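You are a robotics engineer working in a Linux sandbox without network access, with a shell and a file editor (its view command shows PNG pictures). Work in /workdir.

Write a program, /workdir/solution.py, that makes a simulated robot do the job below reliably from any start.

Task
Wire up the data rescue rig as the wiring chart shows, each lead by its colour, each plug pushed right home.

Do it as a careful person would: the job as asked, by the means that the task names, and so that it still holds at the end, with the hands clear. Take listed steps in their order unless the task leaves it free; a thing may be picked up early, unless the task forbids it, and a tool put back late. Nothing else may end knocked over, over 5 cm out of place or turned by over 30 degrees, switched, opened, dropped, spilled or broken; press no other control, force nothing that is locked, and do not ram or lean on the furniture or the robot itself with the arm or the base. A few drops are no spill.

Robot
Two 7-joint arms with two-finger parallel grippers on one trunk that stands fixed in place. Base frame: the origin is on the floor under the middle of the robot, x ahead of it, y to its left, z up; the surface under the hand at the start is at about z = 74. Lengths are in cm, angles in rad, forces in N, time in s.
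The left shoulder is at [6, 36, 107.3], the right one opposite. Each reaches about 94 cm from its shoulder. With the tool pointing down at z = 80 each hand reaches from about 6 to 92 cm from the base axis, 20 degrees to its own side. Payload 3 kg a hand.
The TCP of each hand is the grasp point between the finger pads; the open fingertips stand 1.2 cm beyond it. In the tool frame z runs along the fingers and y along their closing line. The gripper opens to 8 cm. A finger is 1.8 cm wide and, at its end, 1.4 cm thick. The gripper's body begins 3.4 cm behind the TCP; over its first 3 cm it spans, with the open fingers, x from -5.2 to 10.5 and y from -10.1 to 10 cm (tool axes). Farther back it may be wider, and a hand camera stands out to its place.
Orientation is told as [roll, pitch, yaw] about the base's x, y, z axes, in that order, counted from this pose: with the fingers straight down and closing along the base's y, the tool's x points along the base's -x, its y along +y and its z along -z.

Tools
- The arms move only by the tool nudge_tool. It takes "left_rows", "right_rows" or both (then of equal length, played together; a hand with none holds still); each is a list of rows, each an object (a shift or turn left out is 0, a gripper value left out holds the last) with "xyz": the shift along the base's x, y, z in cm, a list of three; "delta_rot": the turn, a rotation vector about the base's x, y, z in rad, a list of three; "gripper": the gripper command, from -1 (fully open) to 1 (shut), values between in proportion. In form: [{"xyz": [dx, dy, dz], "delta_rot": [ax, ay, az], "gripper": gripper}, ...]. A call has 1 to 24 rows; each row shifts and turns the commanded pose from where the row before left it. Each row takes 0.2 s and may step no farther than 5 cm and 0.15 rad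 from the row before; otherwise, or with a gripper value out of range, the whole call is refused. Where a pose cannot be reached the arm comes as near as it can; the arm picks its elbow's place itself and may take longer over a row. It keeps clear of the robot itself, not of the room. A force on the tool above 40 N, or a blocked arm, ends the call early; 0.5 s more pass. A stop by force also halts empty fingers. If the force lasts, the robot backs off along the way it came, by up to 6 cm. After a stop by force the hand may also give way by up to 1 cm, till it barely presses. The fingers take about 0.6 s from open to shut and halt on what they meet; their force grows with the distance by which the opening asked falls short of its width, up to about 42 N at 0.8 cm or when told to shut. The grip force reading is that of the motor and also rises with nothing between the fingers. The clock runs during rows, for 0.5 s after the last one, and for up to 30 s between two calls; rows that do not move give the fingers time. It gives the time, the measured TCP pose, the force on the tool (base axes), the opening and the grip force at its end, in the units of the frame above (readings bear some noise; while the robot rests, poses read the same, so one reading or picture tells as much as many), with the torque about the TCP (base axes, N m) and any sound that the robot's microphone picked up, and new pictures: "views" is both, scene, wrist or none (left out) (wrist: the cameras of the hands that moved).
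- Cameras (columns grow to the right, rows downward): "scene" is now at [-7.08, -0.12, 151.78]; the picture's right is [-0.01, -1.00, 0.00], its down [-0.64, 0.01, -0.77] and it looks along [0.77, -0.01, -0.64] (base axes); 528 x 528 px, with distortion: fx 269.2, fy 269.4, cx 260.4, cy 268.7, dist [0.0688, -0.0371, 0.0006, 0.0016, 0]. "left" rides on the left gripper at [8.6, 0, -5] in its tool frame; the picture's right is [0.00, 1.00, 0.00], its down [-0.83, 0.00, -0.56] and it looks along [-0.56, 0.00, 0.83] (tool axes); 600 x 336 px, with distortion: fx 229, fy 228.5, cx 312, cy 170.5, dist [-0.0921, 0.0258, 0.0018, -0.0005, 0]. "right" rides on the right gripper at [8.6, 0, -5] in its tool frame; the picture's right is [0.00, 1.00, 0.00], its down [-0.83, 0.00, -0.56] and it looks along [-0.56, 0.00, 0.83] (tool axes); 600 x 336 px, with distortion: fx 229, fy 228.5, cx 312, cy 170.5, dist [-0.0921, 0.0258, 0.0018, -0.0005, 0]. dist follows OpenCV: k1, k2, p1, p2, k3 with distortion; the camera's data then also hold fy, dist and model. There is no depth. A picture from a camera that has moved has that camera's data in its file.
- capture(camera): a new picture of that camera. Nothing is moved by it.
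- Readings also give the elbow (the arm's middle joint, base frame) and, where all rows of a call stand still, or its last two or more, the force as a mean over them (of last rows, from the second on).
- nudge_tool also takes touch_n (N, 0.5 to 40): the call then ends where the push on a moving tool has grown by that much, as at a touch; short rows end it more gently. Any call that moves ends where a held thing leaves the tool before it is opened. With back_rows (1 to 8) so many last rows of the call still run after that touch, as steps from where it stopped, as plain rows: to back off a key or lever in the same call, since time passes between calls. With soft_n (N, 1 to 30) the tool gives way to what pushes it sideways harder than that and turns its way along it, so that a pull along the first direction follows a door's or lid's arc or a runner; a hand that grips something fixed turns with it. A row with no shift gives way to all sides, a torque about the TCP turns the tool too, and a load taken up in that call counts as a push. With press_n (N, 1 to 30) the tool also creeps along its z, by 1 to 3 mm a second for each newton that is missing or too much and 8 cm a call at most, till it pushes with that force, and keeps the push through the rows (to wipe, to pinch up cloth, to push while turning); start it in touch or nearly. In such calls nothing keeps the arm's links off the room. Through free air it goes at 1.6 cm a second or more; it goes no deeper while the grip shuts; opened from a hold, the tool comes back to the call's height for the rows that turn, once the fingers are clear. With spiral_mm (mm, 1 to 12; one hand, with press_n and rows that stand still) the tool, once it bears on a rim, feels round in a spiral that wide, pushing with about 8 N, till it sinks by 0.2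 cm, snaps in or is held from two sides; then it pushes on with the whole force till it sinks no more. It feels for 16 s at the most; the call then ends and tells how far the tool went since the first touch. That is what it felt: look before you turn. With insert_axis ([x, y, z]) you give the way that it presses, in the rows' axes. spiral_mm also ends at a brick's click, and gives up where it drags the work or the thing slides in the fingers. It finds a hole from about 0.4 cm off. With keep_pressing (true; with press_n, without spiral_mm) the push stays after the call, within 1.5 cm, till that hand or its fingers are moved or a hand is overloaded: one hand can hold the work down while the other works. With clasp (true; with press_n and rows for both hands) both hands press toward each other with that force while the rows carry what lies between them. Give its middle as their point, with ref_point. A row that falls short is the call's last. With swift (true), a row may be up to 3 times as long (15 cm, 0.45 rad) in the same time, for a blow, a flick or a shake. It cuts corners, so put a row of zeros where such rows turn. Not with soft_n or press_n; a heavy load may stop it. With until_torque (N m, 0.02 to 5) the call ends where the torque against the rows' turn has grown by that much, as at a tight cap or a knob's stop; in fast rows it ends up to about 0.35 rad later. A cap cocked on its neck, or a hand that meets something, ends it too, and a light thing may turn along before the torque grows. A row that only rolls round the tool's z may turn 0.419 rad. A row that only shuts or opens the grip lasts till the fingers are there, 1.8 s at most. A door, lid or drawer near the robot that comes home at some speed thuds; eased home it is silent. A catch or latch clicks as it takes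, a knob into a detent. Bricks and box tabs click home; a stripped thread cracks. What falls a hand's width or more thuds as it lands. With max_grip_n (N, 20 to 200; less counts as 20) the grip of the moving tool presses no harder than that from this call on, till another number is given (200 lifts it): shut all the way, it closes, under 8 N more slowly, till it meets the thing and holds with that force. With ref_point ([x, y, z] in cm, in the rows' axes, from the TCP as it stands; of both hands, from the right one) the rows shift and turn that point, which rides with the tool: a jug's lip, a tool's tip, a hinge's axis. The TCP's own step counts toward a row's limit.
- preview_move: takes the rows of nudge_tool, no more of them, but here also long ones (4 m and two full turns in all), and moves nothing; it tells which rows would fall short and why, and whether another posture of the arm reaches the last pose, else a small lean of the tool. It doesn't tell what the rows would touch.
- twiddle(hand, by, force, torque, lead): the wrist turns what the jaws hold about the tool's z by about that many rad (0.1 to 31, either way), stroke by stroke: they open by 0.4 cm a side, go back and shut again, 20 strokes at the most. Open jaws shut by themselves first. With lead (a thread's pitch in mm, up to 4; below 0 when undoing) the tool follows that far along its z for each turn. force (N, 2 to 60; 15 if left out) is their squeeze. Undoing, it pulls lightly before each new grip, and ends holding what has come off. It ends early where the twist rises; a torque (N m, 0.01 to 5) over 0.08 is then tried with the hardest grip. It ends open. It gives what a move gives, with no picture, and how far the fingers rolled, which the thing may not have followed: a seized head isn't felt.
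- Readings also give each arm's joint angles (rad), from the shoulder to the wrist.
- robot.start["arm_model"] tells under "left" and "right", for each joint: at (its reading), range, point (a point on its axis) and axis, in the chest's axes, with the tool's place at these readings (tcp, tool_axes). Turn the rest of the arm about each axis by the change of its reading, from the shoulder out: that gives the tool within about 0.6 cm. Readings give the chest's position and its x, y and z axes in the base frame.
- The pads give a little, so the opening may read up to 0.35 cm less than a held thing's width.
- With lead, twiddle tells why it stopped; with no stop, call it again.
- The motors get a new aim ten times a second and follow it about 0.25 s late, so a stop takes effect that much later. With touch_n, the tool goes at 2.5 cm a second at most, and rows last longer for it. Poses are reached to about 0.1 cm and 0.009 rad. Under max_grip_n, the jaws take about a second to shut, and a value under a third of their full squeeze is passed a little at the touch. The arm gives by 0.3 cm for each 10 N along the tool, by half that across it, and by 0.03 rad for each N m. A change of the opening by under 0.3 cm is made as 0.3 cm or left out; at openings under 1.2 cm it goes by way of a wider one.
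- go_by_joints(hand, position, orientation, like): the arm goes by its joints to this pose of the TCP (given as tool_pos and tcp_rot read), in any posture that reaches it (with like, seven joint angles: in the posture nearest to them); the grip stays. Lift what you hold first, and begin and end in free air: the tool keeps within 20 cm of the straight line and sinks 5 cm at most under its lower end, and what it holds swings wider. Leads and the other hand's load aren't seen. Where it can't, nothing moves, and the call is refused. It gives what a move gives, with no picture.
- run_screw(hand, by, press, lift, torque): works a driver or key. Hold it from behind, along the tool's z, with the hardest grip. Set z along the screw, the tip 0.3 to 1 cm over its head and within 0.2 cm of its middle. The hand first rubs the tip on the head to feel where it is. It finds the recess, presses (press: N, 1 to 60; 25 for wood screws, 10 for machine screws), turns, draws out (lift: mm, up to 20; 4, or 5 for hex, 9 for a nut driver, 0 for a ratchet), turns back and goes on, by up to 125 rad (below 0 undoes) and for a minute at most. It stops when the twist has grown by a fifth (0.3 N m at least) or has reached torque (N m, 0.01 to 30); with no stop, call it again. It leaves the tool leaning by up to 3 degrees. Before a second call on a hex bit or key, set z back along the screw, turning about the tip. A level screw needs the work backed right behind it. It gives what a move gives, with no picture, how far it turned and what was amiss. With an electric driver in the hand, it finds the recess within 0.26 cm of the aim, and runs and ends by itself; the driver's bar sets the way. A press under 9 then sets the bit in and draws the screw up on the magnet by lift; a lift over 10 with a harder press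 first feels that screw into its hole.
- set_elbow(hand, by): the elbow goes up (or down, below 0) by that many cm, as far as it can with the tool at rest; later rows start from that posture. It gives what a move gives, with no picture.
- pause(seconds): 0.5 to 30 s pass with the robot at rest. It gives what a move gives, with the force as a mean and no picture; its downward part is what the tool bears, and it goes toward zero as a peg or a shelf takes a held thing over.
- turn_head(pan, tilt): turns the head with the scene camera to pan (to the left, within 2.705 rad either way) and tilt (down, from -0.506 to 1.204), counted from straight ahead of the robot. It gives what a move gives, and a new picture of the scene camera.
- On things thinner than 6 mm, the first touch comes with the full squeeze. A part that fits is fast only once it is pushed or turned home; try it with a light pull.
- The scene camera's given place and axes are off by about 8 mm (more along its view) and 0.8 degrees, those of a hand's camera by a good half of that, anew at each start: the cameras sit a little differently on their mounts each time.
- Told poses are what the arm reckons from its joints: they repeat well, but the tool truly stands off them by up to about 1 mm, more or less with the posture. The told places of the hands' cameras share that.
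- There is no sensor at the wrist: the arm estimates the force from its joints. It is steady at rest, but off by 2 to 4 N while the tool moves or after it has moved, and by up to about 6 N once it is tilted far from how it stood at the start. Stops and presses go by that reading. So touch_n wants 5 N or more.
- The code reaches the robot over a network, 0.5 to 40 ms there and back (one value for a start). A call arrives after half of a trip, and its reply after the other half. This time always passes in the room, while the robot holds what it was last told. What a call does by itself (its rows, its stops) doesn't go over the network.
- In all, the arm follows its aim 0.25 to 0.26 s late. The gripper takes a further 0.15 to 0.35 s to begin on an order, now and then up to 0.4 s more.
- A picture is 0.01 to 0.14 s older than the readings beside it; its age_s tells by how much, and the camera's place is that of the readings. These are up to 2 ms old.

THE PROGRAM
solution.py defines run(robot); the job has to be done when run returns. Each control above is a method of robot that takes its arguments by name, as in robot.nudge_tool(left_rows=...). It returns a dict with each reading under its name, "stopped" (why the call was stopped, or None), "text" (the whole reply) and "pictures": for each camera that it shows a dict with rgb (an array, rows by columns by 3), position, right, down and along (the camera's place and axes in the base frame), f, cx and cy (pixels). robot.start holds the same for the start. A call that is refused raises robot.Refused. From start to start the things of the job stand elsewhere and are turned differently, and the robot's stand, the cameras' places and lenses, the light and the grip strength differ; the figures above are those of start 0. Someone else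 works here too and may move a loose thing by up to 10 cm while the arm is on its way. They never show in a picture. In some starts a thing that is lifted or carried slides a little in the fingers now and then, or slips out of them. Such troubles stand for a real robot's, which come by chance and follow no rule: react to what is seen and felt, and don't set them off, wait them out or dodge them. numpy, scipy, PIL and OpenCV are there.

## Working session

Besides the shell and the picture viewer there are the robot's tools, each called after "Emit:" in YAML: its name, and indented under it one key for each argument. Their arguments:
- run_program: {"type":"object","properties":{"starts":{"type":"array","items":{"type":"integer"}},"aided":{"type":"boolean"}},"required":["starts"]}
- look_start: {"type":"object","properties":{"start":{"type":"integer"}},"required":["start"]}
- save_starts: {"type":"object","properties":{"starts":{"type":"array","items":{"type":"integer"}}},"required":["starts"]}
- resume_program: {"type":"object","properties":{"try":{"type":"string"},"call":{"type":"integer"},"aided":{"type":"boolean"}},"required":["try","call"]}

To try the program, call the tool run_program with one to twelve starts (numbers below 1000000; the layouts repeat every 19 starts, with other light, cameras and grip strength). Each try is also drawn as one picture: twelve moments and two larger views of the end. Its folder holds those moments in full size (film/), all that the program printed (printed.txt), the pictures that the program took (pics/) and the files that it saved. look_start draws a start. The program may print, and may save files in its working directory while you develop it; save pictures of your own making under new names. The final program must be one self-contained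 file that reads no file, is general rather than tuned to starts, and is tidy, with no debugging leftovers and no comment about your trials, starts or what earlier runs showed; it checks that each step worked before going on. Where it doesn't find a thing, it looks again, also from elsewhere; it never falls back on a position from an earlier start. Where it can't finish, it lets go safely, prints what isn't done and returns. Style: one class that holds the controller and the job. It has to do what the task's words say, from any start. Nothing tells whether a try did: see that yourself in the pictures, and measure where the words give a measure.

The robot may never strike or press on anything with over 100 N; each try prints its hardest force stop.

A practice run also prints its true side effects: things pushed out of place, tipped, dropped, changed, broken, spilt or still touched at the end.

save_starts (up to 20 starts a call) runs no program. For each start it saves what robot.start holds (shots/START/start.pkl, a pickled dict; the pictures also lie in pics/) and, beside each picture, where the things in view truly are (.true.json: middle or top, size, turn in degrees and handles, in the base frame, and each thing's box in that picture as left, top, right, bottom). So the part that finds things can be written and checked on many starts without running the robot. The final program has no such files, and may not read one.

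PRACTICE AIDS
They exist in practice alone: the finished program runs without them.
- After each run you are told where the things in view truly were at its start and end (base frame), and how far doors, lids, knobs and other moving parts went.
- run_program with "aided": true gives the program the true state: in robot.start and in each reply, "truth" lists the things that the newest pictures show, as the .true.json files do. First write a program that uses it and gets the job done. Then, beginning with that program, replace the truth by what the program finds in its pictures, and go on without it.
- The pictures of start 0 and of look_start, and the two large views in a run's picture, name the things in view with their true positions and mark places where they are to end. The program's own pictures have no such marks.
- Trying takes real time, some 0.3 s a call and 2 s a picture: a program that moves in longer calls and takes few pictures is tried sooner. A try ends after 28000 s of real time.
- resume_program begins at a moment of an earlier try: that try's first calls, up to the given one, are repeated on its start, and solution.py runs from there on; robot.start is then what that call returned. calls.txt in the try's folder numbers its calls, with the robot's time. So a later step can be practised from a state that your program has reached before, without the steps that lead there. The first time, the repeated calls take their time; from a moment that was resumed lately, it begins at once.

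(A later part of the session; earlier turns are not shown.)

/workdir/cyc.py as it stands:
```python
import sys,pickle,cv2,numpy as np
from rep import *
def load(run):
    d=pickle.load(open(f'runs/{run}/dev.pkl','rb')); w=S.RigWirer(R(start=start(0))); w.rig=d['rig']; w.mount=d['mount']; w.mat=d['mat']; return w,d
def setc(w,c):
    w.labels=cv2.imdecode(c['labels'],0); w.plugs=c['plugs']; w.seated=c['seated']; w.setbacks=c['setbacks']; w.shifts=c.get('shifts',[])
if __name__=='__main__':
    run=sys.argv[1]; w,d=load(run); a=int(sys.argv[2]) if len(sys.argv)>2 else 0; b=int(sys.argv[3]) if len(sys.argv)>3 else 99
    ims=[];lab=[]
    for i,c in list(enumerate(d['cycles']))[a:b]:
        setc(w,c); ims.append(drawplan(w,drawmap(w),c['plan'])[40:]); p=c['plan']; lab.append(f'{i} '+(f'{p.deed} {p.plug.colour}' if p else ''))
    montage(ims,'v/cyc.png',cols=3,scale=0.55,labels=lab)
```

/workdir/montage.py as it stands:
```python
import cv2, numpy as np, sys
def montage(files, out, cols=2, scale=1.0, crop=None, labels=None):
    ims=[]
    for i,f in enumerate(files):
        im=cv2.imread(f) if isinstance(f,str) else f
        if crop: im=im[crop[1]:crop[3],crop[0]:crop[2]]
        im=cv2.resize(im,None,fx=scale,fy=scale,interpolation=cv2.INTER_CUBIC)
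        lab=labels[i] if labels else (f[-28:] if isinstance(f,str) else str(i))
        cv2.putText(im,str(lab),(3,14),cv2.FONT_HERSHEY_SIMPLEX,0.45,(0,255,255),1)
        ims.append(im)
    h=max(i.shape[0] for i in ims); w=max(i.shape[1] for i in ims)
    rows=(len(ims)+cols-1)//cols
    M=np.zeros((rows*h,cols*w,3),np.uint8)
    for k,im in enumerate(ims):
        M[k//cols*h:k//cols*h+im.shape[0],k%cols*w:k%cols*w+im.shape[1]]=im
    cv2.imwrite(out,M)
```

Emit:
run_program:
  starts: [1000,1001,1002,1003,1004,1005,1006,1007,1008,1009,1010,1011]

```text
start 1000: the program ran to its end; ended at 919 s after 570 calls; force stops 1, the hardest at 40 N; side effects: none; picture: runs/052_start1000/film.png
truly, at the start (base frame, cm): red lead middle [53.7, 27.1, 74.4]; red plug middle [56.3, 48.9, 74.6], turned -2.0 degrees; red plug middle [47.2, 6.4, 74.6], turned 156.0 degrees; yellow lead middle [54.4, 19.9, 74.3]; yellow plug middle [48.9, 44.8, 74.6], turned 13.0 degrees; yellow plug middle [59.7, -5.0, 74.6], turned -176.0 degrees; blue lead middle [57.0, 10.4, 74.4]; blue plug middle [56.9, 32.0, 74.5], turned 12.0 degrees; blue plug middle [54.4, -11.3, 74.5], turned 176.0 degrees; green lead middle [55.3, 4.6, 74.4]; green plug middle [59.6, 25.8, 74.6], turned -3.0 degrees; green plug middle [50.4, -16.4, 74.6], turned -177.0 degrees; lithium cell middle [56.5, -44.7, 75.3], turned -90.0 degrees; wiring chart middle [85.1, -0.7, 87.3], turned -88.0 degrees; lithium cell middle [61.7, -44.7, 75.3], turned 90.0 degrees; cleaning pen middle [59.9, 59.7, 80.3], turned -90.0 degrees
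truly, at the end (base frame, cm): red lead middle [53.9, 32.0, 75.5]; red plug middle [62.2, 40.3, 77.2], turned -90.0 degrees; red plug middle [62.2, 22.7, 77.2], turned -90.0 degrees; yellow lead middle [51.1, 21.3, 75.2]; yellow plug middle [62.2, 32.7, 77.2], turned -90.0 degrees; yellow plug middle [62.2, 7.2, 77.2], turned -90.0 degrees; blue lead middle [51.9, 6.7, 75.7]; blue plug middle [62.2, 16.3, 77.2], turned -90.0 degrees; blue plug middle [62.2, 2.4, 77.2], turned -90.0 degrees; green lead middle [51.3, -13.9, 75.6]; green plug middle [62.4, -7.2, 77.2], turned -90.0 degrees; green plug middle [62.4, -16.1, 77.2], turned -90.0 degrees; soft brush middle [50.0, 66.3, 79.9], turned -90.0 degrees; screen cleaner middle [53.3, 59.7, 79.6], turned -90.0 degrees; swab tube middle [56.6, 66.3, 79.7], turned -90.0 degrees; cleaning pen middle [59.9, 59.7, 80.3], turned -90.0 degrees
Setback: stopped in row 5 (left hand): the force on the tool changed by as much as was asked; the commanded pose now lies on the row's line, as far along as the tool got
All eight plugs are home.
 0:g-r. 1:d-y. 2:c-r 3:c-r 4:c-r 5:d-g. 6:c-g 7:g-yx. 8:g-g. 9:c-r 10:c-r 11:g-r. 12:r-b 13:c-b! A0.32 14:r-b 15:r-b 16:d-bT1.91. 17:c-b 18:g-b. p0.07 p0.05 p0.05 p0.00 p0.05 p-0.02 p0.04 p0.02

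start 1001: the program ran to its end; ended at 720 s after 470 calls; force stops 0; side effects: none; picture: runs/052_start1001/film.png
truly, at the start (base frame, cm): red lead middle [56.2, -1.8, 74.3]; red plug middle [61.2, 19.6, 74.6], turned -12.0 degrees; red plug middle [51.8, -23.4, 74.6], turned 168.0 degrees; yellow lead middle [65.3, 2.9, 74.3]; yellow plug middle [66.3, 28.4, 74.6], turned -2.0 degrees; yellow plug middle [64.5, -22.6, 74.6], turned 178.0 degrees; blue lead middle [55.8, -24.3, 74.2]; blue plug middle [57.5, -2.3, 74.5], turned -6.0 degrees; blue plug middle [54.6, -46.2, 74.5], turned 177.0 degrees; green lead middle [61.6, -13.3, 74.3]; green plug middle [61.0, 8.9, 74.6], turned 2.0 degrees; green plug middle [62.2, -35.5, 74.6], turned -178.0 degrees; cleaning pen middle [64.9, 39.7, 80.3], turned -90.0 degrees; screen cleaner middle [58.3, 39.7, 79.6], turned -90.0 degrees; swab tube middle [61.6, 46.3, 79.7], turned -90.0 degrees; soft brush middle [55.0, 46.3, 79.9], turned -90.0 degrees
truly, at the end (base frame, cm): red lead middle [56.2, 11.7, 75.5]; red plug middle [67.2, 20.3, 77.2], turned -90.0 degrees; red plug middle [67.2, 2.7, 77.2], turned -90.0 degrees; yellow lead middle [56.4, -2.6, 75.3]; yellow plug middle [67.2, 12.7, 77.2], turned -90.0 degrees; yellow plug middle [67.2, -12.8, 77.2], turned -90.0 degrees; blue lead middle [56.1, -11.5, 75.6]; blue plug middle [67.2, -3.6, 77.2], turned -90.0 degrees; blue plug middle [67.2, -17.6, 77.2], turned -90.0 degrees; green lead middle [55.8, -32.5, 75.5]; green plug middle [67.4, -27.2, 77.2], turned -90.0 degrees; green plug middle [67.4, -36.1, 77.2], turned -90.0 degrees; soft brush middle [55.0, 46.3, 79.9], turned -90.0 degrees; swab tube middle [61.6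, 46.3, 79.7], turned -90.0 degrees; screen cleaner middle [58.3, 39.7, 79.6], turned -90.0 degrees; lithium cell middle [61.5, -64.7, 75.3], turned -90.0 degrees
Setback: the right hand did not get down to its place
Setback: the right hand did not get down to its place
Setback: the right hand did not get down to its place
All eight plugs are home.
 0:r-g 1:g-g. 2:r-r 3:g-r. 4:r-g 5:c-g! 6:c-g! 7:g-r. 8:c-g! 9:g-b. 10:r-y 11:d-y. 12:g-b. 13:r-y 14:g-y. 15:g-g. p0.02 p0.03 p0.02 p-0.01 p0.04 p0.03 p0.02 p0.03

start 1002: the program ran to its end; ended at 672 s after 442 calls; force stops 0; side effects: none; picture: runs/052_start1002/film.png
truly, at the start (base frame, cm): red lead middle [48.2, 15.4, 74.3]; red plug middle [46.1, 37.3, 74.6], turned 6.0 degrees; red plug middle [50.5, -6.5, 74.6], turned -171.0 degrees; yellow lead middle [51.0, -4.2, 74.3]; yellow plug middle [50.6, 21.2, 74.6], turned 0.0 degrees; yellow plug middle [51.0, -29.7, 74.6], turned -180.0 degrees; blue lead middle [55.4, -2.3, 74.2]; blue plug middle [56.6, 19.6, 74.5], turned -3.0 degrees; blue plug middle [54.3, -24.3, 74.5], turned 177.0 degrees; green lead middle [59.5, -14.0, 74.3]; green plug middle [58.3, 8.1, 74.6], turned 3.0 degrees; green plug middle [60.8, -36.2, 74.6], turned -177.0 degrees; screen cleaner middle [53.3, 49.7, 79.6], turned -90.0 degrees; cleaning pen middle [59.9, 49.7, 80.3], turned -90.0 degrees; lithium cell middle [56.5, -54.7, 75.3], turned -90.0 degrees; soft brush middle [50.0, 56.3, 79.9], turned -90.0 degrees
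truly, at the end (base frame, cm): red lead middle [51.2, 21.7, 75.6]; red plug middle [62.2, 30.3, 77.2], turned -90.0 degrees; red plug middle [62.2, 12.7, 77.2], turned -90.0 degrees; yellow lead middle [50.9, 8.0, 75.5]; yellow plug middle [62.2, 22.7, 77.2], turned -73.0 degrees; yellow plug middle [62.2, -2.8, 77.2], turned -90.0 degrees; blue lead middle [51.2, -2.1, 75.5]; blue plug middle [62.2, 6.3, 77.2], turned -90.0 degrees; blue plug middle [62.2, -7.6, 77.2], turned -90.0 degrees; green lead middle [51.9, -25.0, 75.7]; green plug middle [62.4, -17.2, 77.2], turned -90.0 degrees; green plug middle [62.4, -26.1, 77.2], turned -90.0 degrees; soft brush middle [50.0, 56.3, 79.9], turned -90.0 degrees; screen cleaner middle [53.3, 49.7, 79.6], turned -90.0 degrees; swab tube middle [56.6, 56.3, 79.7], turned -90.0 degrees; cleaning pen middle [59.9, 49.7, 80.3], turned -90.0 degrees
All eight plugs are home.
 0:g-r. 1:g-y. 2:g-r. 3:g-y. 4:r-b 5:d-b. 6:c-b 7:g-b. 8:r-g 9:c-g 10:d-g. 11:g-gT1.33. p0.00 p0.09 p-0.02 p0.07 p-0.01 p0.01 p0.06 p-0.05

start 1003: the program ran to its end; ended at 700 s after 458 calls; force stops 0; side effects: none; picture: runs/052_start1003/film.png
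truly, at the start (base frame, cm): red lead middle [45.2, 12.2, 74.3]; red plug middle [44.8, 34.2, 74.6], turned 1.0 degrees; red plug middle [45.6, -9.8, 74.6], turned -179.0 degrees; yellow lead middle [55.5, -7.1, 74.5]; yellow plug middle [49.4, 16.6, 74.6], turned -3.0 degrees; yellow plug middle [59.0, -31.1, 74.6], turned 168.0 degrees; blue lead middle [55.4, 0.5, 74.2]; blue plug middle [56.6, 22.5, 74.5], turned -3.0 degrees; blue plug middle [54.6, -21.4, 74.5], turned -179.0 degrees; green lead middle [61.0, -21.2, 74.3]; green plug middle [57.4, 0.7, 74.6], turned 6.0 degrees; green plug middle [65.6, -42.9, 74.6], turned -167.0 degrees; cleaning pen middle [59.9, 49.7, 80.3], turned -90.0 degrees; screen cleaner middle [53.3, 49.7, 79.6], turned -90.0 degrees
truly, at the end (base frame, cm): red lead middle [51.2, 21.5, 75.6]; red plug middle [62.2, 30.3, 77.2], turned -90.0 degrees; red plug middle [62.2, 12.7, 77.2], turned -90.0 degrees; yellow lead middle [50.3, 9.5, 75.4]; yellow plug middle [62.2, 22.7, 77.2], turned -90.0 degrees; yellow plug middle [62.2, -2.8, 77.2], turned -90.0 degrees; blue lead middle [51.1, -1.8, 75.5]; blue plug middle [62.2, 6.3, 77.2], turned -90.0 degrees; blue plug middle [62.2, -7.6, 77.2], turned -90.0 degrees; green lead middle [52.0, -25.0, 75.7]; green plug middle [62.4, -17.2, 77.2], turned -90.0 degrees; green plug middle [62.4, -26.1, 77.2], turned -90.0 degrees; soft brush middle [50.0, 56.3, 79.9], turned -90.0 degrees; screen cleaner middle [53.3, 49.7, 79.6], turned -90.0 degrees; swab tube middle [56.6, 56.3, 79.7], turned -90.0 degrees; cleaning pen middle [59.9, 49.7, 80.3], turned -90.0 degrees
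All eight plugs are home.
 0:g-r. 1:g-r. 2:g-y. 3:r-y 4:c-y 5:g-y. 6:d-b. 7:c-b 8:g-b. 9:r-g 10:c-g 11:d-g. 12:g-gT1.32. p-0.01 p0.06 p0.03 p0.02 p0.03 p0.04 p0.05 p0.06

start 1004: the program ran to its end; ended at 806 s after 542 calls; force stops 0; side effects: none; picture: runs/052_start1004/film.png
truly, at the start (base frame, cm): red lead middle [48.3, 25.8, 74.3]; red plug middle [45.8, 47.7, 74.6], turned 7.0 degrees; red plug middle [50.8, 4.0, 74.6], turned -172.0 degrees; yellow lead middle [51.9, 17.0, 74.3]; yellow plug middle [56.2, 42.1, 74.6], turned -10.0 degrees; yellow plug middle [47.6, -8.2, 74.6], turned 170.0 degrees; blue lead middle [60.0, 9.5, 74.2]; blue plug middle [60.1, 31.5, 74.5], turned 0.0 degrees; blue plug middle [60.0, -12.5, 74.5], turned 180.0 degrees; green lead middle [56.7, 0.5, 74.3]; green plug middle [62.2, 22.0, 74.7], turned -15.0 degrees; green plug middle [52.6, -21.3, 74.6], turned 170.0 degrees; lithium cell middle [56.5, -44.7, 75.3], turned -90.0 degrees; lithium cell middle [61.7, -44.7, 75.3], turned 90.0 degrees; cleaning pen middle [59.9, 59.7, 80.3], turned -90.0 degrees; screen cleaner middle [53.3, 59.7, 79.6], turned -90.0 degrees
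truly, at the end (base frame, cm): red lead middle [51.3, 33.2, 75.8]; red plug middle [62.2, 40.3, 77.2], turned -90.0 degrees; red plug middle [62.2, 22.7, 77.1], turned -29.0 degrees; yellow lead middle [50.8, 19.4, 75.3]; yellow plug middle [62.2, 32.7, 77.1], turned 168.0 degrees; yellow plug middle [62.2, 7.2, 77.2], turned -90.0 degrees; blue lead middle [53.2, 4.8, 75.6]; blue plug middle [62.2, 16.3, 77.2], turned -90.0 degrees; blue plug middle [62.2, 2.4, 77.2], turned -90.0 degrees; green lead middle [50.8, -12.9, 75.5]; green plug middle [62.4, -7.2, 77.1], turned -90.0 degrees; green plug middle [62.4, -16.1, 77.2], turned -90.0 degrees; soft brush middle [50.0, 66.3, 79.9], turned -90.0 degrees; screen cleaner middle [53.3, 59.7, 79.6], turned -90.0 degrees; swab tube middle [56.6, 66.3, 79.7], turned -90.0 degrees; cleaning pen middle [59.9, 59.7, 80.3], turned -90.0 degrees
Setback: the green plug does not go into store LAN
All eight plugs are home.
 0:g-y. 1:r-y 2:g-y. 3:d-r. 4:g-r. 5:r-b 6:d-b. 7:d-gxxxx! L1.00 8:r-b 9:g-b. 10:d-g. 11:c-g 12:g-gx. p-0.02 p-0.02 A0.11 p-0.03 p0.05 p0.08 p-0.01 p0.01

start 1005: the program ran to its end; ended at 622 s after 415 calls; force stops 0; side effects: none; picture: runs/052_start1005/film.png
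truly, at the start (base frame, cm): red lead middle [46.0, 13.0, 74.3]; red plug middle [46.4, 35.0, 74.6], turned -1.0 degrees; red plug middle [45.6, -9.0, 74.6], turned 179.0 degrees; yellow lead middle [55.7, 15.3, 74.3]; yellow plug middle [61.2, 40.2, 74.6], turned -12.0 degrees; yellow plug middle [50.3, -9.7, 74.6], turned 168.0 degrees; blue lead middle [49.9, -2.0, 74.2]; blue plug middle [54.3, 19.6, 74.5], turned -11.0 degrees; blue plug middle [45.6, -23.5, 74.5], turned 169.0 degrees; green lead middle [60.8, -5.6, 74.3]; green plug middle [61.1, 16.6, 74.6], turned -1.0 degrees; green plug middle [60.4, -27.8, 74.6], turned 179.0 degrees; cleaning pen middle [59.9, 49.7, 80.3], turned -90.0 degrees; screen cleaner middle [53.3, 49.7, 79.6], turned -90.0 degrees; air blower middle [63.2, 56.3, 80.5], turned -90.0 degrees; swab tube middle [56.6, 56.3, 79.7], turned -90.0 degrees
truly, at the end (base frame, cm): red lead middle [51.2, 22.0, 75.5]; red plug middle [62.2, 30.3, 77.2], turned -90.0 degrees; red plug middle [62.2, 12.7, 77.2], turned -90.0 degrees; yellow lead middle [54.1, 13.3, 75.6]; yellow plug middle [62.2, 22.7, 77.2], turned -90.0 degrees; yellow plug middle [62.2, -2.8, 77.2], turned 80.0 degrees; blue lead middle [51.0, -1.6, 75.5]; blue plug middle [62.2, 6.3, 77.2], turned -90.0 degrees; blue plug middle [62.2, -7.6, 77.2], turned -90.0 degrees; green lead middle [51.4, -24.3, 75.5]; green plug middle [62.4, -17.2, 77.2], turned -90.0 degrees; green plug middle [62.4, -26.1, 77.2], turned -90.0 degrees; soft brush middle [50.0, 56.3, 79.9], turned -90.0 degrees; screen cleaner middle [53.3, 49.7, 79.6], turned -90.0 degrees; swab tube middle [56.6, 56.3, 79.7], turned -90.0 degrees; cleaning pen middle [59.9, 49.7, 80.3], turned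 -90.0 degrees
All eight plugs are home.
 0:g-y. 1:g-r. 2:g-r. 3:g-y. 4:d-b. 5:c-b 6:g-b. 7:r-g 8:d-g. 9:c-g 10:g-g. p0.02 p0.08 p-0.01 p-0.02 p-0.00 p0.03 p0.03 p0.05

start 1006: the program ran to its end; ended at 774 s after 497 calls; force stops 0; side effects: none; picture: runs/052_start1006/film.png
truly, at the start (base frame, cm): red lead middle [54.3, 17.1, 74.3]; red plug middle [55.8, 38.3, 74.6], turned 8.0 degrees; red plug middle [42.8, 1.0, 74.6], turned 118.0 degrees; yellow lead middle [60.8, 8.6, 74.3]; yellow plug middle [61.0, 34.1, 74.6], turned 1.0 degrees; yellow plug middle [62.0, -16.9, 74.6], turned -172.0 degrees; blue lead middle [49.2, 4.2, 74.2]; blue plug middle [54.9, 25.5, 74.5], turned -15.0 degrees; blue plug middle [43.7, -17.1, 74.5], turned 165.0 degrees; green lead middle [58.5, -5.8, 74.3]; green plug middle [54.3, 15.9, 74.7], turned 11.0 degrees; green plug middle [61.0, -27.9, 74.6], turned -179.0 degrees; cleaning pen middle [59.9, 54.7, 80.3], turned -90.0 degrees; screen cleaner middle [53.3, 54.7, 79.6], turned -90.0 degrees; swab tube middle [56.6, 61.3, 79.7], turned -90.0 degrees; soft brush middle [50.0, 61.3, 79.9], turned -90.0 degrees
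truly, at the end (base frame, cm): red lead middle [51.2, 27.7, 75.6]; red plug middle [62.2, 35.3, 77.2], turned -90.0 degrees; red plug middle [62.2, 17.7, 77.2], turned -90.0 degrees; yellow lead middle [51.0, 17.0, 75.2]; yellow plug middle [62.2, 27.7, 77.2], turned -90.0 degrees; yellow plug middle [62.2, 2.2, 77.2], turned -90.0 degrees; blue lead middle [51.5, 5.6, 75.5]; blue plug middle [62.2, 11.3, 77.2], turned -90.0 degrees; blue plug middle [62.2, -2.6, 77.2], turned -90.0 degrees; green lead middle [51.2, -19.0, 75.5]; green plug middle [62.4, -12.2, 77.2], turned -90.0 degrees; green plug middle [62.4, -21.1, 77.2], turned -90.0 degrees; soft brush middle [50.0, 61.3, 79.9], turned -90.0 degrees; screen cleaner middle [53.3, 54.7, 79.6], turned -90.0 degrees; swab tube middle [56.6, 61.3, 79.7], turned -90.0 degrees; cleaning pen middle [59.9, 54.7, 80.3], turned -90.0 degrees
All eight plugs are home.
 0:g-b. 1:r-b 2:g-b. 3:r-g 4:r-g 5:d-g. 6:c-g 7:g-g. 8:r-y 9:c-y 10:d-y. 11:r-y 12:g-y. 13:B-r 14:d-r. 15:c-r 16:g-r. p0.05 p0.02 p-0.08 p-0.04 p0.03 p0.03 p-0.05 p0.04

start 1007: the program ran to its end; ended at 750 s after 488 calls; force stops 0; side effects: none; picture: runs/052_start1007/film.png
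truly, at the start (base frame, cm): red lead middle [58.3, 14.7, 74.3]; red plug middle [57.6, 36.7, 74.6], turned 2.0 degrees; red plug middle [59.1, -7.3, 74.6], turned -178.0 degrees; yellow lead middle [47.4, 7.7, 74.3]; yellow plug middle [46.6, 33.2, 74.6], turned 2.0 degrees; yellow plug middle [48.3, -17.8, 74.6], turned -178.0 degrees; blue lead middle [53.2, -3.2, 74.2]; blue plug middle [53.5, 18.8, 74.5], turned -1.0 degrees; blue plug middle [53.0, -25.2, 74.5], turned 179.0 degrees; green lead middle [55.4, -16.5, 74.3]; green plug middle [55.1, 5.7, 74.6], turned 1.0 degrees; green plug middle [55.8, -38.7, 74.6], turned -179.0 degrees; cleaning pen middle [59.9, 49.7, 80.3], turned -90.0 degrees; screen cleaner middle [53.3, 49.7, 79.6], turned -90.0 degrees; soft brush middle [50.0, 56.3, 79.9], turned -90.0 degrees; swab tube middle [56.6, 56.3, 79.7], turned -90.0 degrees
truly, at the end (base frame, cm): red lead middle [51.6, 23.3, 75.7]; red plug middle [62.2, 30.3, 77.2], turned -90.0 degrees; red plug middle [62.2, 12.7, 77.2], turned -90.0 degrees; yellow lead middle [50.2, 10.0, 75.4]; yellow plug middle [62.2, 22.7, 77.2], turned -90.0 degrees; yellow plug middle [62.2, -2.8, 77.2], turned -90.0 degrees; blue lead middle [51.1, -1.4, 75.5]; blue plug middle [62.2, 6.3, 77.2], turned -90.0 degrees; blue plug middle [62.2, -7.6, 77.2], turned -90.0 degrees; green lead middle [51.7, -24.7, 75.7]; green plug middle [62.4, -17.2, 77.2], turned -90.0 degrees; green plug middle [62.4, -26.1, 77.2], turned -90.0 degrees; soft brush middle [50.0, 56.3, 79.9], turned -90.0 degrees; screen cleaner middle [53.3, 49.7, 79.6], turned -90.0 degrees; swab tube middle [56.6, 56.3, 79.7], turned -90.0 degrees; cleaning pen middle [59.9, 49.7, 80.3], turned -90.0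 degrees
Setback: the green plug could not be turned flat
All eight plugs are home.
 0:g-y. 1:g-y. 2:d-gT0.05! 3:r-b 4:g-b. 5:r-b 6:c-b 7:g-b. 8:r-r 9:d-rx. 10:c-r 11:g-r. 12:d-g. 13:g-gT1.30. p0.00 p0.08 p-0.01 p0.06 p0.05 p0.07 p0.06 p0.02

start 1008: the program ran to its end; ended at 690 s after 454 calls; force stops 0; side effects: none; picture: runs/052_start1008/film.png
truly, at the start (base frame, cm): red lead middle [58.9, 4.9, 74.3]; red plug middle [59.6, 26.4, 74.6], turned -11.0 degrees; red plug middle [59.7, -16.6, 74.6], turned 171.0 degrees; yellow lead middle [53.4, 10.0, 74.3]; yellow plug middle [56.4, 35.3, 74.6], turned -7.0 degrees; yellow plug middle [50.5, -15.4, 74.6], turned 173.0 degrees; blue lead middle [65.4, 5.6, 74.2]; blue plug middle [65.4, 27.6, 74.5], turned 0.0 degrees; blue plug middle [65.4, -16.4, 74.5], turned 180.0 degrees; green lead middle [55.2, -7.1, 74.4]; green plug middle [61.4, 13.2, 74.7], turned -38.0 degrees; green plug middle [54.8, -29.0, 74.6], turned 172.0 degrees; screen cleaner middle [58.3, 49.7, 79.6], turned -90.0 degrees; cleaning pen middle [64.9, 49.7, 80.3], turned -90.0 degrees; lithium cell middle [61.5, -54.7, 75.3], turned -90.0 degrees; lithium cell middle [66.7, -54.7, 75.3], turned 90.0 degrees
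truly, at the end (base frame, cm): red lead middle [56.6, 19.9, 75.4]; red plug middle [67.2, 30.3, 77.2], turned -90.0 degrees; red plug middle [67.2, 12.7, 77.2], turned -90.0 degrees; yellow lead middle [56.1, 6.9, 75.5]; yellow plug middle [67.2, 22.7, 77.2], turned -90.0 degrees; yellow plug middle [67.2, -2.8, 77.2], turned -90.0 degrees; blue lead middle [58.8, 4.9, 75.9]; blue plug middle [67.2, 6.3, 77.2], turned -90.0 degrees; blue plug middle [67.2, -7.6, 77.2], turned -90.0 degrees; green lead middle [56.8, -19.2, 75.5]; green plug middle [67.4, -17.2, 77.2], turned -90.0 degrees; green plug middle [67.4, -26.0, 77.2], turned -90.0 degrees; soft brush middle [55.0, 56.3, 79.9], turned -90.0 degrees; screen cleaner middle [58.3, 49.7, 79.6], turned -90.0 degrees; swab tube middle [61.6, 56.3, 79.7], turned -90.0 degrees; lithium cell middle [61.5, -54.7, 75.3], turned -90.0 degrees
All eight plugs are home.
 0:g-g. 1:r-g 2:g-g. 3:g-y. 4:g-y. 5:c-r 6:d-r. 7:c-r 8:g-r. 9:r-b 10:r-b 11:d-b. 12:c-b 13:g-b. p0.02 p0.04 p0.05 p0.04 p0.06 p0.03 p0.02 p-0.03

start 1009: the program ran to its end; ended at 712 s after 459 calls; force stops 0; side effects: none; picture: runs/052_start1009/film.png
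truly, at the start (base frame, cm): red lead middle [49.1, 25.5, 74.3]; red plug middle [52.3, 47.3, 74.6], turned -9.0 degrees; red plug middle [45.8, 3.7, 74.6], turned 171.0 degrees; yellow lead middle [51.0, 7.3, 74.3]; yellow plug middle [52.7, 32.8, 74.6], turned -4.0 degrees; yellow plug middle [49.5, -18.2, 74.6], turned 176.0 degrees; blue lead middle [58.0, 8.0, 74.2]; blue plug middle [57.7, 30.0, 74.5], turned 1.0 degrees; blue plug middle [58.4, -14.0, 74.5], turned -179.0 degrees; green lead middle [55.0, -4.8, 74.3]; green plug middle [56.3, 17.4, 74.6], turned -3.0 degrees; green plug middle [53.8, -26.9, 74.6], turned 177.0 degrees; cleaning pen middle [59.9, 59.7, 80.3], turned -90.0 degrees; screen cleaner middle [53.3, 59.7, 79.6], turned -90.0 degrees; soft brush middle [50.0, 66.3, 79.9], turned -90.0 degrees; swab tube middle [56.6, 66.3, 79.7], turned -90.0 degrees
truly, at the end (base frame, cm): red lead middle [51.2, 31.7, 75.5]; red plug middle [62.2, 40.3, 77.2], turned -90.0 degrees; red plug middle [62.2, 22.7, 77.2], turned -90.0 degrees; yellow lead middle [50.3, 19.1, 75.2]; yellow plug middle [62.2, 32.7, 77.2], turned -90.0 degrees; yellow plug middle [62.2, 7.2, 77.2], turned -90.0 degrees; blue lead middle [52.0, 7.8, 75.5]; blue plug middle [62.2, 16.3, 77.2], turned -90.0 degrees; blue plug middle [62.2, 2.4, 77.2], turned -90.0 degrees; green lead middle [51.0, -13.3, 75.5]; green plug middle [62.4, -7.2, 77.2], turned -90.0 degrees; green plug middle [62.4, -16.1, 77.2], turned -90.0 degrees; soft brush middle [50.0, 66.3, 79.9], turned -90.0 degrees; screen cleaner middle [53.3, 59.7, 79.6], turned -90.0 degrees; swab tube middle [56.6, 66.3, 79.7], turned -90.0 degrees; cleaning pen middle [59.9, 59.7, 80.3], turned -90.0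 degrees
All eight plugs are home.
 0:g-r. 1:g-y. 2:g-y. 3:c-r 4:g-r. 5:r-b 6:d-b. 7:c-g 8:d-g. 9:B-g 10:g-g. 11:r-b 12:g-bT1.02. p0.03 p0.08 p0.04 p0.06 p-0.05 p-0.01 p0.07 p-0.04

start 1010: the program ran to its end; ended at 654 s after 430 calls; force stops 0; side effects: none; picture: runs/052_start1010/film.png
truly, at the start (base frame, cm): red lead middle [57.0, 14.0, 74.7]; red plug middle [56.9, 35.4, 74.6], turned -7.0 degrees; red plug middle [51.2, -5.5, 74.8], turned 140.0 degrees; yellow lead middle [46.4, -6.5, 74.3]; yellow plug middle [47.1, 19.0, 74.6], turned -2.0 degrees; yellow plug middle [45.7, -32.0, 74.6], turned 178.0 degrees; blue lead middle [50.9, 4.2, 74.2]; blue plug middle [52.5, 25.1, 74.5], turned -27.0 degrees; blue plug middle [52.8, -17.6, 74.5], turned 177.0 degrees; green lead middle [58.4, -4.0, 74.3]; green plug middle [58.3, 18.2, 74.6], turned 0.0 degrees; green plug middle [58.5, -26.2, 74.6], turned -180.0 degrees; cleaning pen middle [59.9, 49.7, 80.3], turned -90.0 degrees; screen cleaner middle [53.3, 49.7, 79.6], turned -90.0 degrees; swab tube middle [56.6, 56.3, 79.7], turned -90.0 degrees; air blower middle [63.2, 56.3, 80.5], turned -90.0 degrees
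truly, at the end (base frame, cm): red lead middle [51.3, 22.8, 75.4]; red plug middle [62.2, 30.3, 77.2], turned -90.0 degrees; red plug middle [62.2, 12.7, 77.1], turned -90.0 degrees; yellow lead middle [50.4, 9.8, 75.2]; yellow plug middle [62.2, 22.7, 77.2], turned -90.0 degrees; yellow plug middle [62.2, -2.8, 77.2], turned -90.0 degrees; blue lead middle [51.8, 2.0, 75.5]; blue plug middle [62.2, 6.3, 77.2], turned -90.0 degrees; blue plug middle [62.2, -7.6, 77.2], turned -90.0 degrees; green lead middle [51.2, -23.7, 75.6]; green plug middle [62.4, -17.2, 77.2], turned -90.0 degrees; green plug middle [62.4, -26.1, 77.2], turned -90.0 degrees; soft brush middle [50.0, 56.3, 79.9], turned -90.0 degrees; screen cleaner middle [53.3, 49.7, 79.6], turned -90.0 degrees; swab tube middle [56.6, 56.3, 79.7], turned -90.0 degrees; cleaning pen middle [59.9, 49.7, 80.3], turned -90.0 degrees
All eight plugs are home.
 0:d-b. 1:g-y. 2:g-y. 3:r-g 4:d-g. 5:g-b. 6:c-g 7:g-g. 8:r-r 9:d-r. 10:c-r 11:g-r. p0.07 p0.04 p-0.01 p-0.01 p0.10 p-0.01 p0.02 p0.05

start 1011: the program ran to its end; ended at 2162 s after 1214 calls; force stops 1, the hardest at 40 N; side effects: none; picture: runs/052_start1011/film.png
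truly, at the start (base frame, cm): red lead middle [49.8, 4.1, 74.4]; red plug middle [55.5, 25.3, 74.6], turned -15.0 degrees; red plug middle [43.4, -16.8, 74.6], turned 163.0 degrees; yellow lead middle [50.3, 7.0, 74.3]; yellow plug middle [49.4, 32.5, 74.6], turned 2.0 degrees; yellow plug middle [51.4, -18.5, 74.6], turned -178.0 degrees; blue lead middle [60.8, -10.3, 74.2]; blue plug middle [60.6, 11.7, 74.5], turned 1.0 degrees; blue plug middle [61.1, -32.3, 74.5], turned -179.0 degrees; green lead middle [54.1, -7.0, 74.3]; green plug middle [55.2, 15.2, 74.6], turned -3.0 degrees; green plug middle [53.1, -29.2, 74.6], turned 177.0 degrees; cleaning pen middle [59.9, 54.7, 80.3], turned -90.0 degrees; wiring chart middle [88.1, 12.6, 87.3], turned -88.0 degrees; screen cleaner middle [53.3, 54.7, 79.6], turned -90.0 degrees
truly, at the end (base frame, cm): red lead middle [55.1, 22.9, 75.3]; red plug middle [62.2, 35.3, 77.2], turned 92.0 degrees; red plug middle [62.2, 17.7, 77.2], turned -90.0 degrees; yellow lead middle [41.5, 25.6, 64.0]; yellow plug middle [54.4, 21.7, 74.7], turned -135.0 degrees; yellow plug middle [39.3, 26.1, 40.8], turned 164.0 degrees; blue lead middle [51.4, 3.2, 75.6]; blue plug middle [62.2, 11.3, 77.2], turned -90.0 degrees; blue plug middle [62.2, -2.6, 77.2], turned -90.0 degrees; green lead middle [51.9, -20.1, 75.8]; green plug middle [62.4, -12.2, 77.2], turned -90.0 degrees; green plug middle [62.4, -21.1, 77.2], turned -90.0 degrees; soft brush middle [50.0, 61.3, 79.9], turned -90.0 degrees; screen cleaner middle [53.3, 54.7, 79.6], turned -90.0 degrees; swab tube middle [56.6, 61.3, 79.7], turned -90.0 degrees; cleaning pen middle [59.9, 54.7, 80.3], turned -90.0 degrees
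 did not get down to its place
Setback: the yellow lead is not in the fingers
Setback: the left hand did not get down to its place
Setback: the yellow lead is not in the fingers
Setback: the left hand did not get down to its place
Setback: the left hand did not get down to its place
Setback: the left hand did not get down to its place
Setback: the left hand did not get down to its place
Setback: stopped in row 6 (left hand): the force on the tool changed by as much as was asked; the commanded pose now lies on the row's line, as far along as the tool got
Setback: the left hand did not get down to its place
Setback: the left hand did not get down to its place
Setback: the left hand did not get down to its place
Setback: the yellow lead is not in the fingers
Setback: the yellow lead is not in the fingers
Setback: the left hand did not get down to its place
Setback: the left hand did not get down to its place
Setback: the yellow lead is not in the fingers
Setback: the yellow lead is not in the fingers
Setback: the right hand did not get down to its place
Setback: the yellow lead is not in the fingers
Setback: the yellow lead is not in the fingers
Setback: the left hand did not get down to its place
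Setback: the yellow lead is not in the fingers
Setback: the yellow lead is not in the fingers
Setback: the yellow plug has turned in the fingers
Setback: the yellow plug does not go into cloner 19 V
Setback: stopped in row 14 (left hand): the force on the tool changed by as much as was asked; the commanded pose now lies on the row's line, as far along as the tool got
Setback: the yellow lead is not in the fingers
Setback: the yellow lead is not in the fingers
Setback: the yellow lead is not in the fingers
Setback: the left hand did not get down to its place
Setback: the yellow lead is not in the fingers
Setback: the left hand did not get down to its place
Not done: yellow into supply 19 V, yellow into cloner 19 V
 0:g-r. 1:d-y. 2:c-r 3:g-y. 4:c-r 5:c-r 6:B-b 7:g-b. 8:g-r. 9:c-g 10:d-g. 11:g-gT1.31. 12:c-b L1.00 13:c-y 14:c-y! 15:c-y 16:c-y! 17:c-y! 18:c-y 19:c-y! 20:c-y! 21:c-y! 22:c-y! A0.08 23:c-y! 24:c-y! L1.00 25:c-y 26:g-b! 27:c-y 28:c-y 29:c-y 30:c-y 31:c-y 32:c-y 33:c-y 34:c-y 35:c-y 36:c-y 37:g-b. 38:c-y! 39:c-y! 40:c-y! 41:c-y! 42:c-y! 43:c-y! 44:c-y! 45:c-y! 46:c-y! 47:c-y 48:c-y! 49:c-y! 50:c-y! 51:r-y 52:c-y! 53:c-y! 54:g-y! L1.00 55:g-yFxxxx! L1.00 56:g-yF. 57:c-y! L1.00 58:c-y 59:c-y! 60:c-y! 61:c-y 62:c-y 63:c-y! 64:c-y 65:c-y! 66:c-y! 67:c-y 68:c-y!
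```

```bash
cd /workdir; python cyc.py 052_start1011 9 21; awk '/^CYCLE 12 /,/^CYCLE 15 /' runs/052_start1011/log.txt | cut -c1-200
```

```text
CYCLE 12 t 560.0 pic 72 cpu 0.6 seats r-0.08 y-0.01 y-0.00 b-0.07 r0.04 g-0.01 g-0.07
  plugs [('b', -2.4, 7.6, 44.4, 0.0, 0.15)]
  PLAN carry blue [-2.35  7.64  0.5   0.    0.   44.37] cost 6.1 {'hand': 'left', 'pose': array([-5.78,  4.28,  1.31,  0.  , -4.  , 19.37]), 'opening': np.float64(2.0530694955377387), 'width': 0.4, 'p
     564.5 right [-26.42 -61.86  30.13  -0.06   0.23   0.31] lag [-0.08 -0.17 -0.13] F [ 1. -1.  0.] 7.99 [-0.1 -0.6 -0.5  2.6 -0.3  1.  -0.4]  
     566.5 left [-5.97  4.31  9.83  0.11 -4.13 19.16] lag [ 0.19 -0.03  0.17] F [ 0. -1.  2.] 2.07 [ 0.6  0.4 -0.1  2.1 -0.   0.5  0.9]  
     567.9 left [-5.95  4.36  3.81  0.11 -4.13 19.16] lag [ 0.17 -0.08  0.1 ] F [ 1. -0.  3.] 2.07 [ 0.6  0.6 -0.1  2.1 -0.   0.4  0.9]  
     570.4 left [-5.79  4.26  1.34  0.   -4.13 19.1 ] lag [ 0.18 -0.05  0.07] F [1. 1. 6.] 2.07 [ 0.5  0.6 -0.1  2.1 -0.   0.4  0.9]  
     grip left 0.22 39.9  
     578.9 left [-18.43   4.9    1.44   0.    -4.24  10.11] lag [ 0.21 -0.11  0.17] F [ 1. -1.  1.] 0.22 [ 0.7  0.5 -0.1  2.5 -0.1  0.1  0.9]  
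     grip left 1.82 0.1  
     581.7 left [-18.29   4.91  15.55   0.29  -4.41  10.57] lag [ 0.07 -0.12  0.45] F [ 0. -1.  0.] 1.82 [ 0.7  0.1 -0.1  2.5 -0.1  0.5  0.9] pop 
     591.3 right [-26.3  -61.81  30.23  -0.23   0.4    0.48] lag [-0.2  -0.22 -0.23] F [ 0. -2.  1.] 7.99 [-0.1 -0.6 -0.5  2.6 -0.3  1.  -0.3]  
     593.9 left [-7.76 -2.69 15.86  0.   24.87 -0.32] lag [ 0.26 -0.11  0.14] F [-0. -3.  2.] 8.01 [ 0.5  0.6 -0.   1.7  0.2  1.3  0.4]  
   fit pic 80 yellow guess [-1.4 -2.8  3.2  0.  -0.   0. ] -> [-7.54 -2.81  3.2   0.   -0.   -0.13] 1.0
   second look cloner 19 V (array([-6.14, -0.01,  0.  ,  0.  ,  0.  , -0.  ]), 1.0)
CYCLE 13 t 593.9 pic 76 cpu 0.4 seats r-0.11 y0.08 b-0.06 r0.07 g-0.01 g-0.07
  plugs [('b', -14.0, 7.0, 17.7, 0.0, 0.11)]
  PLAN carry yellow [-23.99  22.32   0.6    0.     0.    75.34] cost 6.2 {'hand': 'left', 'pose': array([ -21.95,   19.23,    1.31,    0.  ,   -4.  , -157.75]), 'opening': 1.5, 'width': 0.4, 'path': a
     596.8 right [-26.36 -61.9   30.17  -0.23   0.29   0.48] lag [-0.14 -0.13 -0.17] F [ 1. -1. -1.] 7.99 [-0.1 -0.6 -0.5  2.6 -0.3  1.  -0.3]  
     601.9 left [ -22.3    19.35    9.88    0.11   -4.3  -157.94] lag [ 0.36 -0.12  0.12] F [ 0. -1.  2.] 1.5 [ 0.4  0.  -0.1  2.8  0.1  0.4 -2.6]  
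     603.2 left [ -22.24   19.29    3.71    0.11   -4.24 -157.83] lag [ 0.3  -0.06  0.2 ] F [1. 0. 4.] 1.5 [ 0.4  0.3 -0.1  2.7  0.3  0.2 -2.7]  
     605.8 left [ -21.96   19.27    1.34    0.11   -4.24 -157.83] lag [ 0.31 -0.1   0.17] F [ 3. -0.  1.] 1.5 [ 0.4  0.4 -0.   2.7  0.4  0.2 -2.7]  
     grip left 0.2 39.9  
     613.9 left [-16.93  20.19   1.47   0.11  -4.47 -91.82] lag [ 0.32 -0.07  0.14] F [ 1. -3.  2.] 0.2 [ 0.4  0.4 -0.1  2.6  0.7  0.2 -1.9]  
     grip left 1.8 0.0  
     617.5 left [-16.87  20.16  15.91   0.    -4.47 -91.82] lag [ 0.26 -0.04  0.09] F [ 0. -0.  1.] 1.8 [ 0.6 -0.1 -0.3  2.7  0.1  0.5 -1.5]  
CYCLE 14 t 623.6 pic 81 cpu 0.4 seats r-0.14 y0.10 b-0.10 r0.04 g-0.01 g-0.10
  plugs [('b', -14.0, 7.0, 17.4, 0.0, 0.1)]
  PLAN carry yellow [ -23.25   18.08    0.6     0.      0.   -130.63] cost 5.8 {'hand': 'left', 'pose': array([ -20.64,   20.32,    1.31,    0.  ,   -4.  , -157.  ]), 'opening': 1.5, 'width': 0.4, 'pa
     629.3 right [-26.26 -61.76  30.19  -0.17   0.4    0.37] lag [-0.24 -0.27 -0.19] F [-0. -1. -1.] 7.99 [-0.  -0.6 -0.5  2.6 -0.3  1.  -0.3]  
     634.4 left [ -21.02   20.48    9.84    0.11   -4.41 -157.43] lag [ 0.38 -0.16  0.16] F [ 1. -1.  2.] 1.5 [ 0.8  0.1 -0.5  2.7  0.2  0.4 -2.6]  
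     635.8 left [ -21.03   20.45    3.77    0.     -4.41 -157.31] lag [ 0.39 -0.13  0.14] F [ 3. -0.  1.] 1.5 [ 0.7  0.3 -0.3  2.7  0.6  0.3 -2.9]  
     638.3 left [ -20.64   20.27    1.52    0.11   -4.41 -157.31] lag [ 0.38 -0.07 -0.07] F [ 0. -0.  5.] 1.5 [ 0.6  0.4 -0.2  2.6  0.7  0.2 -3. ]  
  TROUBLE the left hand did not get down to its place
     640.1 left [ -20.71   20.32   15.86    0.     -4.3  -157.31] lag [ 0.45 -0.12  0.14] F [2. 0. 1.] 1.5 [ 0.8 -0.2 -0.5  2.7 -0.1  0.6 -2.4]  
CYCLE 15 t 647.7 pic 85 cpu 0.4 seats r-0.14 y0.08 b-0.04 r0.05 g0.00 g-0.07
```

View /workdir/v/cyc.png

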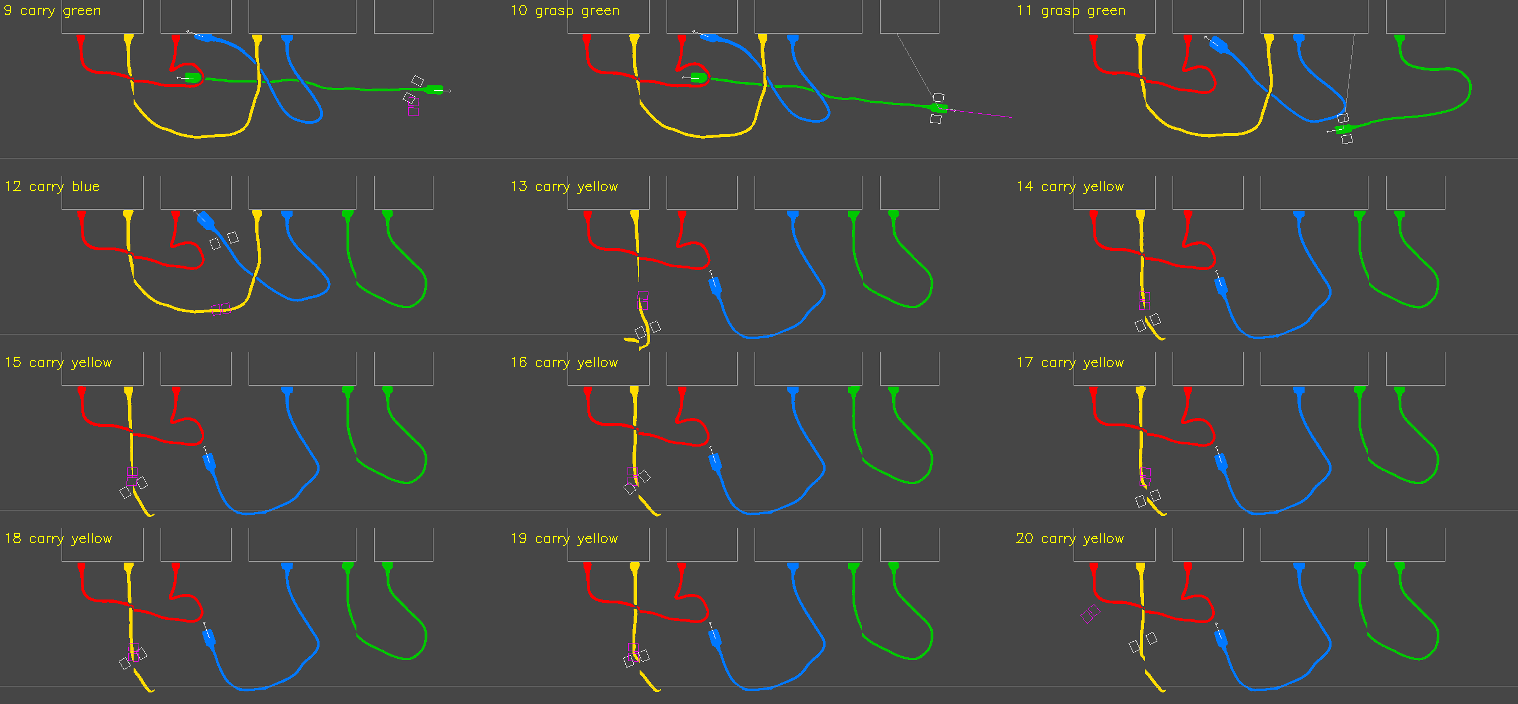

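```bash
cd /workdir && grep -n -E " 5(7[0-9]|8[0-2])\.[0-9]" runs/052_start1011/calls.txt | cut -c1-150; cat mkres2.py; cat > solution.py <<'EOF'
def run(robot):
    robot.capture(camera='left')
    robot.nudge_tool(left_rows=[{'gripper':1-1.8/4}],views='both')
    for k in range(5):
        r=robot.nudge_tool(left_rows=[{'xyz':[0,0,2.0]}],views='wrist')
        print(r['left_tool_pos'],r['left_wrist_force'],r.get('heard'))
EOF
```

```text
338:338 570.4 s nudge_tool
339:339 571.6 s nudge_tool
340:340 578.9 s nudge_tool
341:341 580.0 s nudge_tool
342:342 581.7 s nudge_tool
# mkres2.py ncycles RUN:CYCLE ... : one solution.py for several resumes, told apart by the clock
import sys,pickle
n=int(sys.argv[1]); states={}
for a in sys.argv[2:]:
    run,c=a.split(':'); c=int(c)
    d=pickle.load(open(f'runs/{run}/dev.pkl','rb')); cy=d['cycles'][c]
    t=[float(l.split()[3]) for l in open(f'runs/{run}/log.txt') if l.startswith(f'CYCLE {c} ')][0]
    call=[l.split() for l in open(f'runs/{run}/calls.txt') if float(l.split()[1])<t+0.1][-1]
    print(run,c,call)
    states[t]=(d['rig'].tolist(),{k:v.tolist() for k,v in d['mount'].items()},{k:v.tolist() for k,v in d['mat'].items()},{k:v.colour for k,v in cy['seated'].items()})
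extra=f'''
def _cal(s):
    S={states}
    rig,mount,mat,seated=S[min(S,key=lambda t:abs(t-s.state['time']))]
    s.rig=np.array(rig); s.mount={{k:np.array(v) for k,v in mount.items()}}; s.mat={{k:np.array(v,np.float32) for k,v in mat.items()}}
    s.seated={{k:Record(colour=v,snapped=True,first=None,pushes=0,pressed=False,loose=False) for k,v in seated.items()}}
    return True
Dev.calibrate=_cal
_st=Dev.step
Dev.step=lambda s: s.cyc<{n} and _st(s)
'''
open('solution.py','w').write(open('final.py').read()+open('src/dev.py').read()+extra)
```

Emit:
resume_program:
  try: "052_start1011"
  call: 340

```text
start 1011: the program ran to its end; ended at 584 s after 7 calls; force stops 0; side effects: dr yellow lead is still touched; picture: runs/053_start1011/film.png
truly, at the start (base frame, cm): red lead middle [49.8, 4.1, 74.4]; red plug middle [55.5, 25.3, 74.6], turned -15.0 degrees; red plug middle [43.4, -16.8, 74.6], turned 163.0 degrees; yellow lead middle [50.3, 7.0, 74.3]; yellow plug middle [49.4, 32.5, 74.6], turned 2.0 degrees; yellow plug middle [51.4, -18.5, 74.6], turned -178.0 degrees; blue lead middle [60.8, -10.3, 74.2]; blue plug middle [60.6, 11.7, 74.5], turned 1.0 degrees; blue plug middle [61.1, -32.3, 74.5], turned -179.0 degrees; green lead middle [54.1, -7.0, 74.3]; green plug middle [55.2, 15.2, 74.6], turned -3.0 degrees; green plug middle [53.1, -29.2, 74.6], turned 177.0 degrees; cleaning pen middle [59.9, 54.7, 80.3], turned -90.0 degrees; wiring chart middle [88.1, 12.6, 87.3], turned -88.0 degrees; screen cleaner middle [53.3, 54.7, 79.6], turned -90.0 degrees
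truly, at the end (base frame, cm): red lead middle [55.7, 22.2, 76.6]; red plug middle [62.2, 35.3, 77.2], turned 92.0 degrees; yellow lead middle [50.7, 13.8, 80.7]; yellow plug middle [62.2, 27.7, 77.2], turned -90.0 degrees; yellow plug middle [62.2, 2.3, 77.3], turned -93.0 degrees; blue lead middle [46.8, 0.0, 75.1]; blue plug middle [49.6, 12.0, 74.5], turned -72.0 degrees; blue plug middle [62.2, -2.6, 77.2], turned -90.0 degrees; green lead middle [51.9, -20.1, 75.8]; green plug middle [62.4, -12.2, 77.2], turned -90.0 degrees; green plug middle [62.4, -21.1, 77.2], turned -90.0 degrees; lithium cell middle [56.5, -59.3, 75.3], turned 90.0 degrees; lithium cell middle [56.5, -49.7, 75.3], turned -90.0 degrees; lithium cell middle [61.7, -59.3, 75.3], turned -90.0 degrees; lithium cell middle [61.7, -49.7, 75.3], turned 90.0 degrees; lithium cell middle [66.9, -59.3, 75.3], turned -90.0 degrees
[45.15, 9.93, 77.44] [1.1, -1.4, 0.6] None
[45.14, 9.94, 79.44] [0.2, -2.3, -0.3] None
[45.19, 9.92, 81.45] [2.6, -1.0, 1.2] None
[45.17, 9.95, 83.48] [0.2, -1.5, 1.5] None
[45.26, 9.86, 85.44] [5.9, 0.1, -0.9] None
```

```bash
cd /workdir && ls runs/053_start1011/pics | grep png | tail -9; python - <<'EOF'
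import glob,cv2
from montage import montage
F=[f for f in sorted(glob.glob('runs/053_start1011/pics/*left.png'))][-7:]
montage([cv2.imread(f) for f in F[:6]],'v/a.png',cols=3,scale=0.9,labels=[f[-12:] for f in F[:6]])
EOF
```

```text
385_left.png
386_left.png
386_scene.png
387_left.png
388_left.png
389_left.png
390_left.png
391_left.png
```

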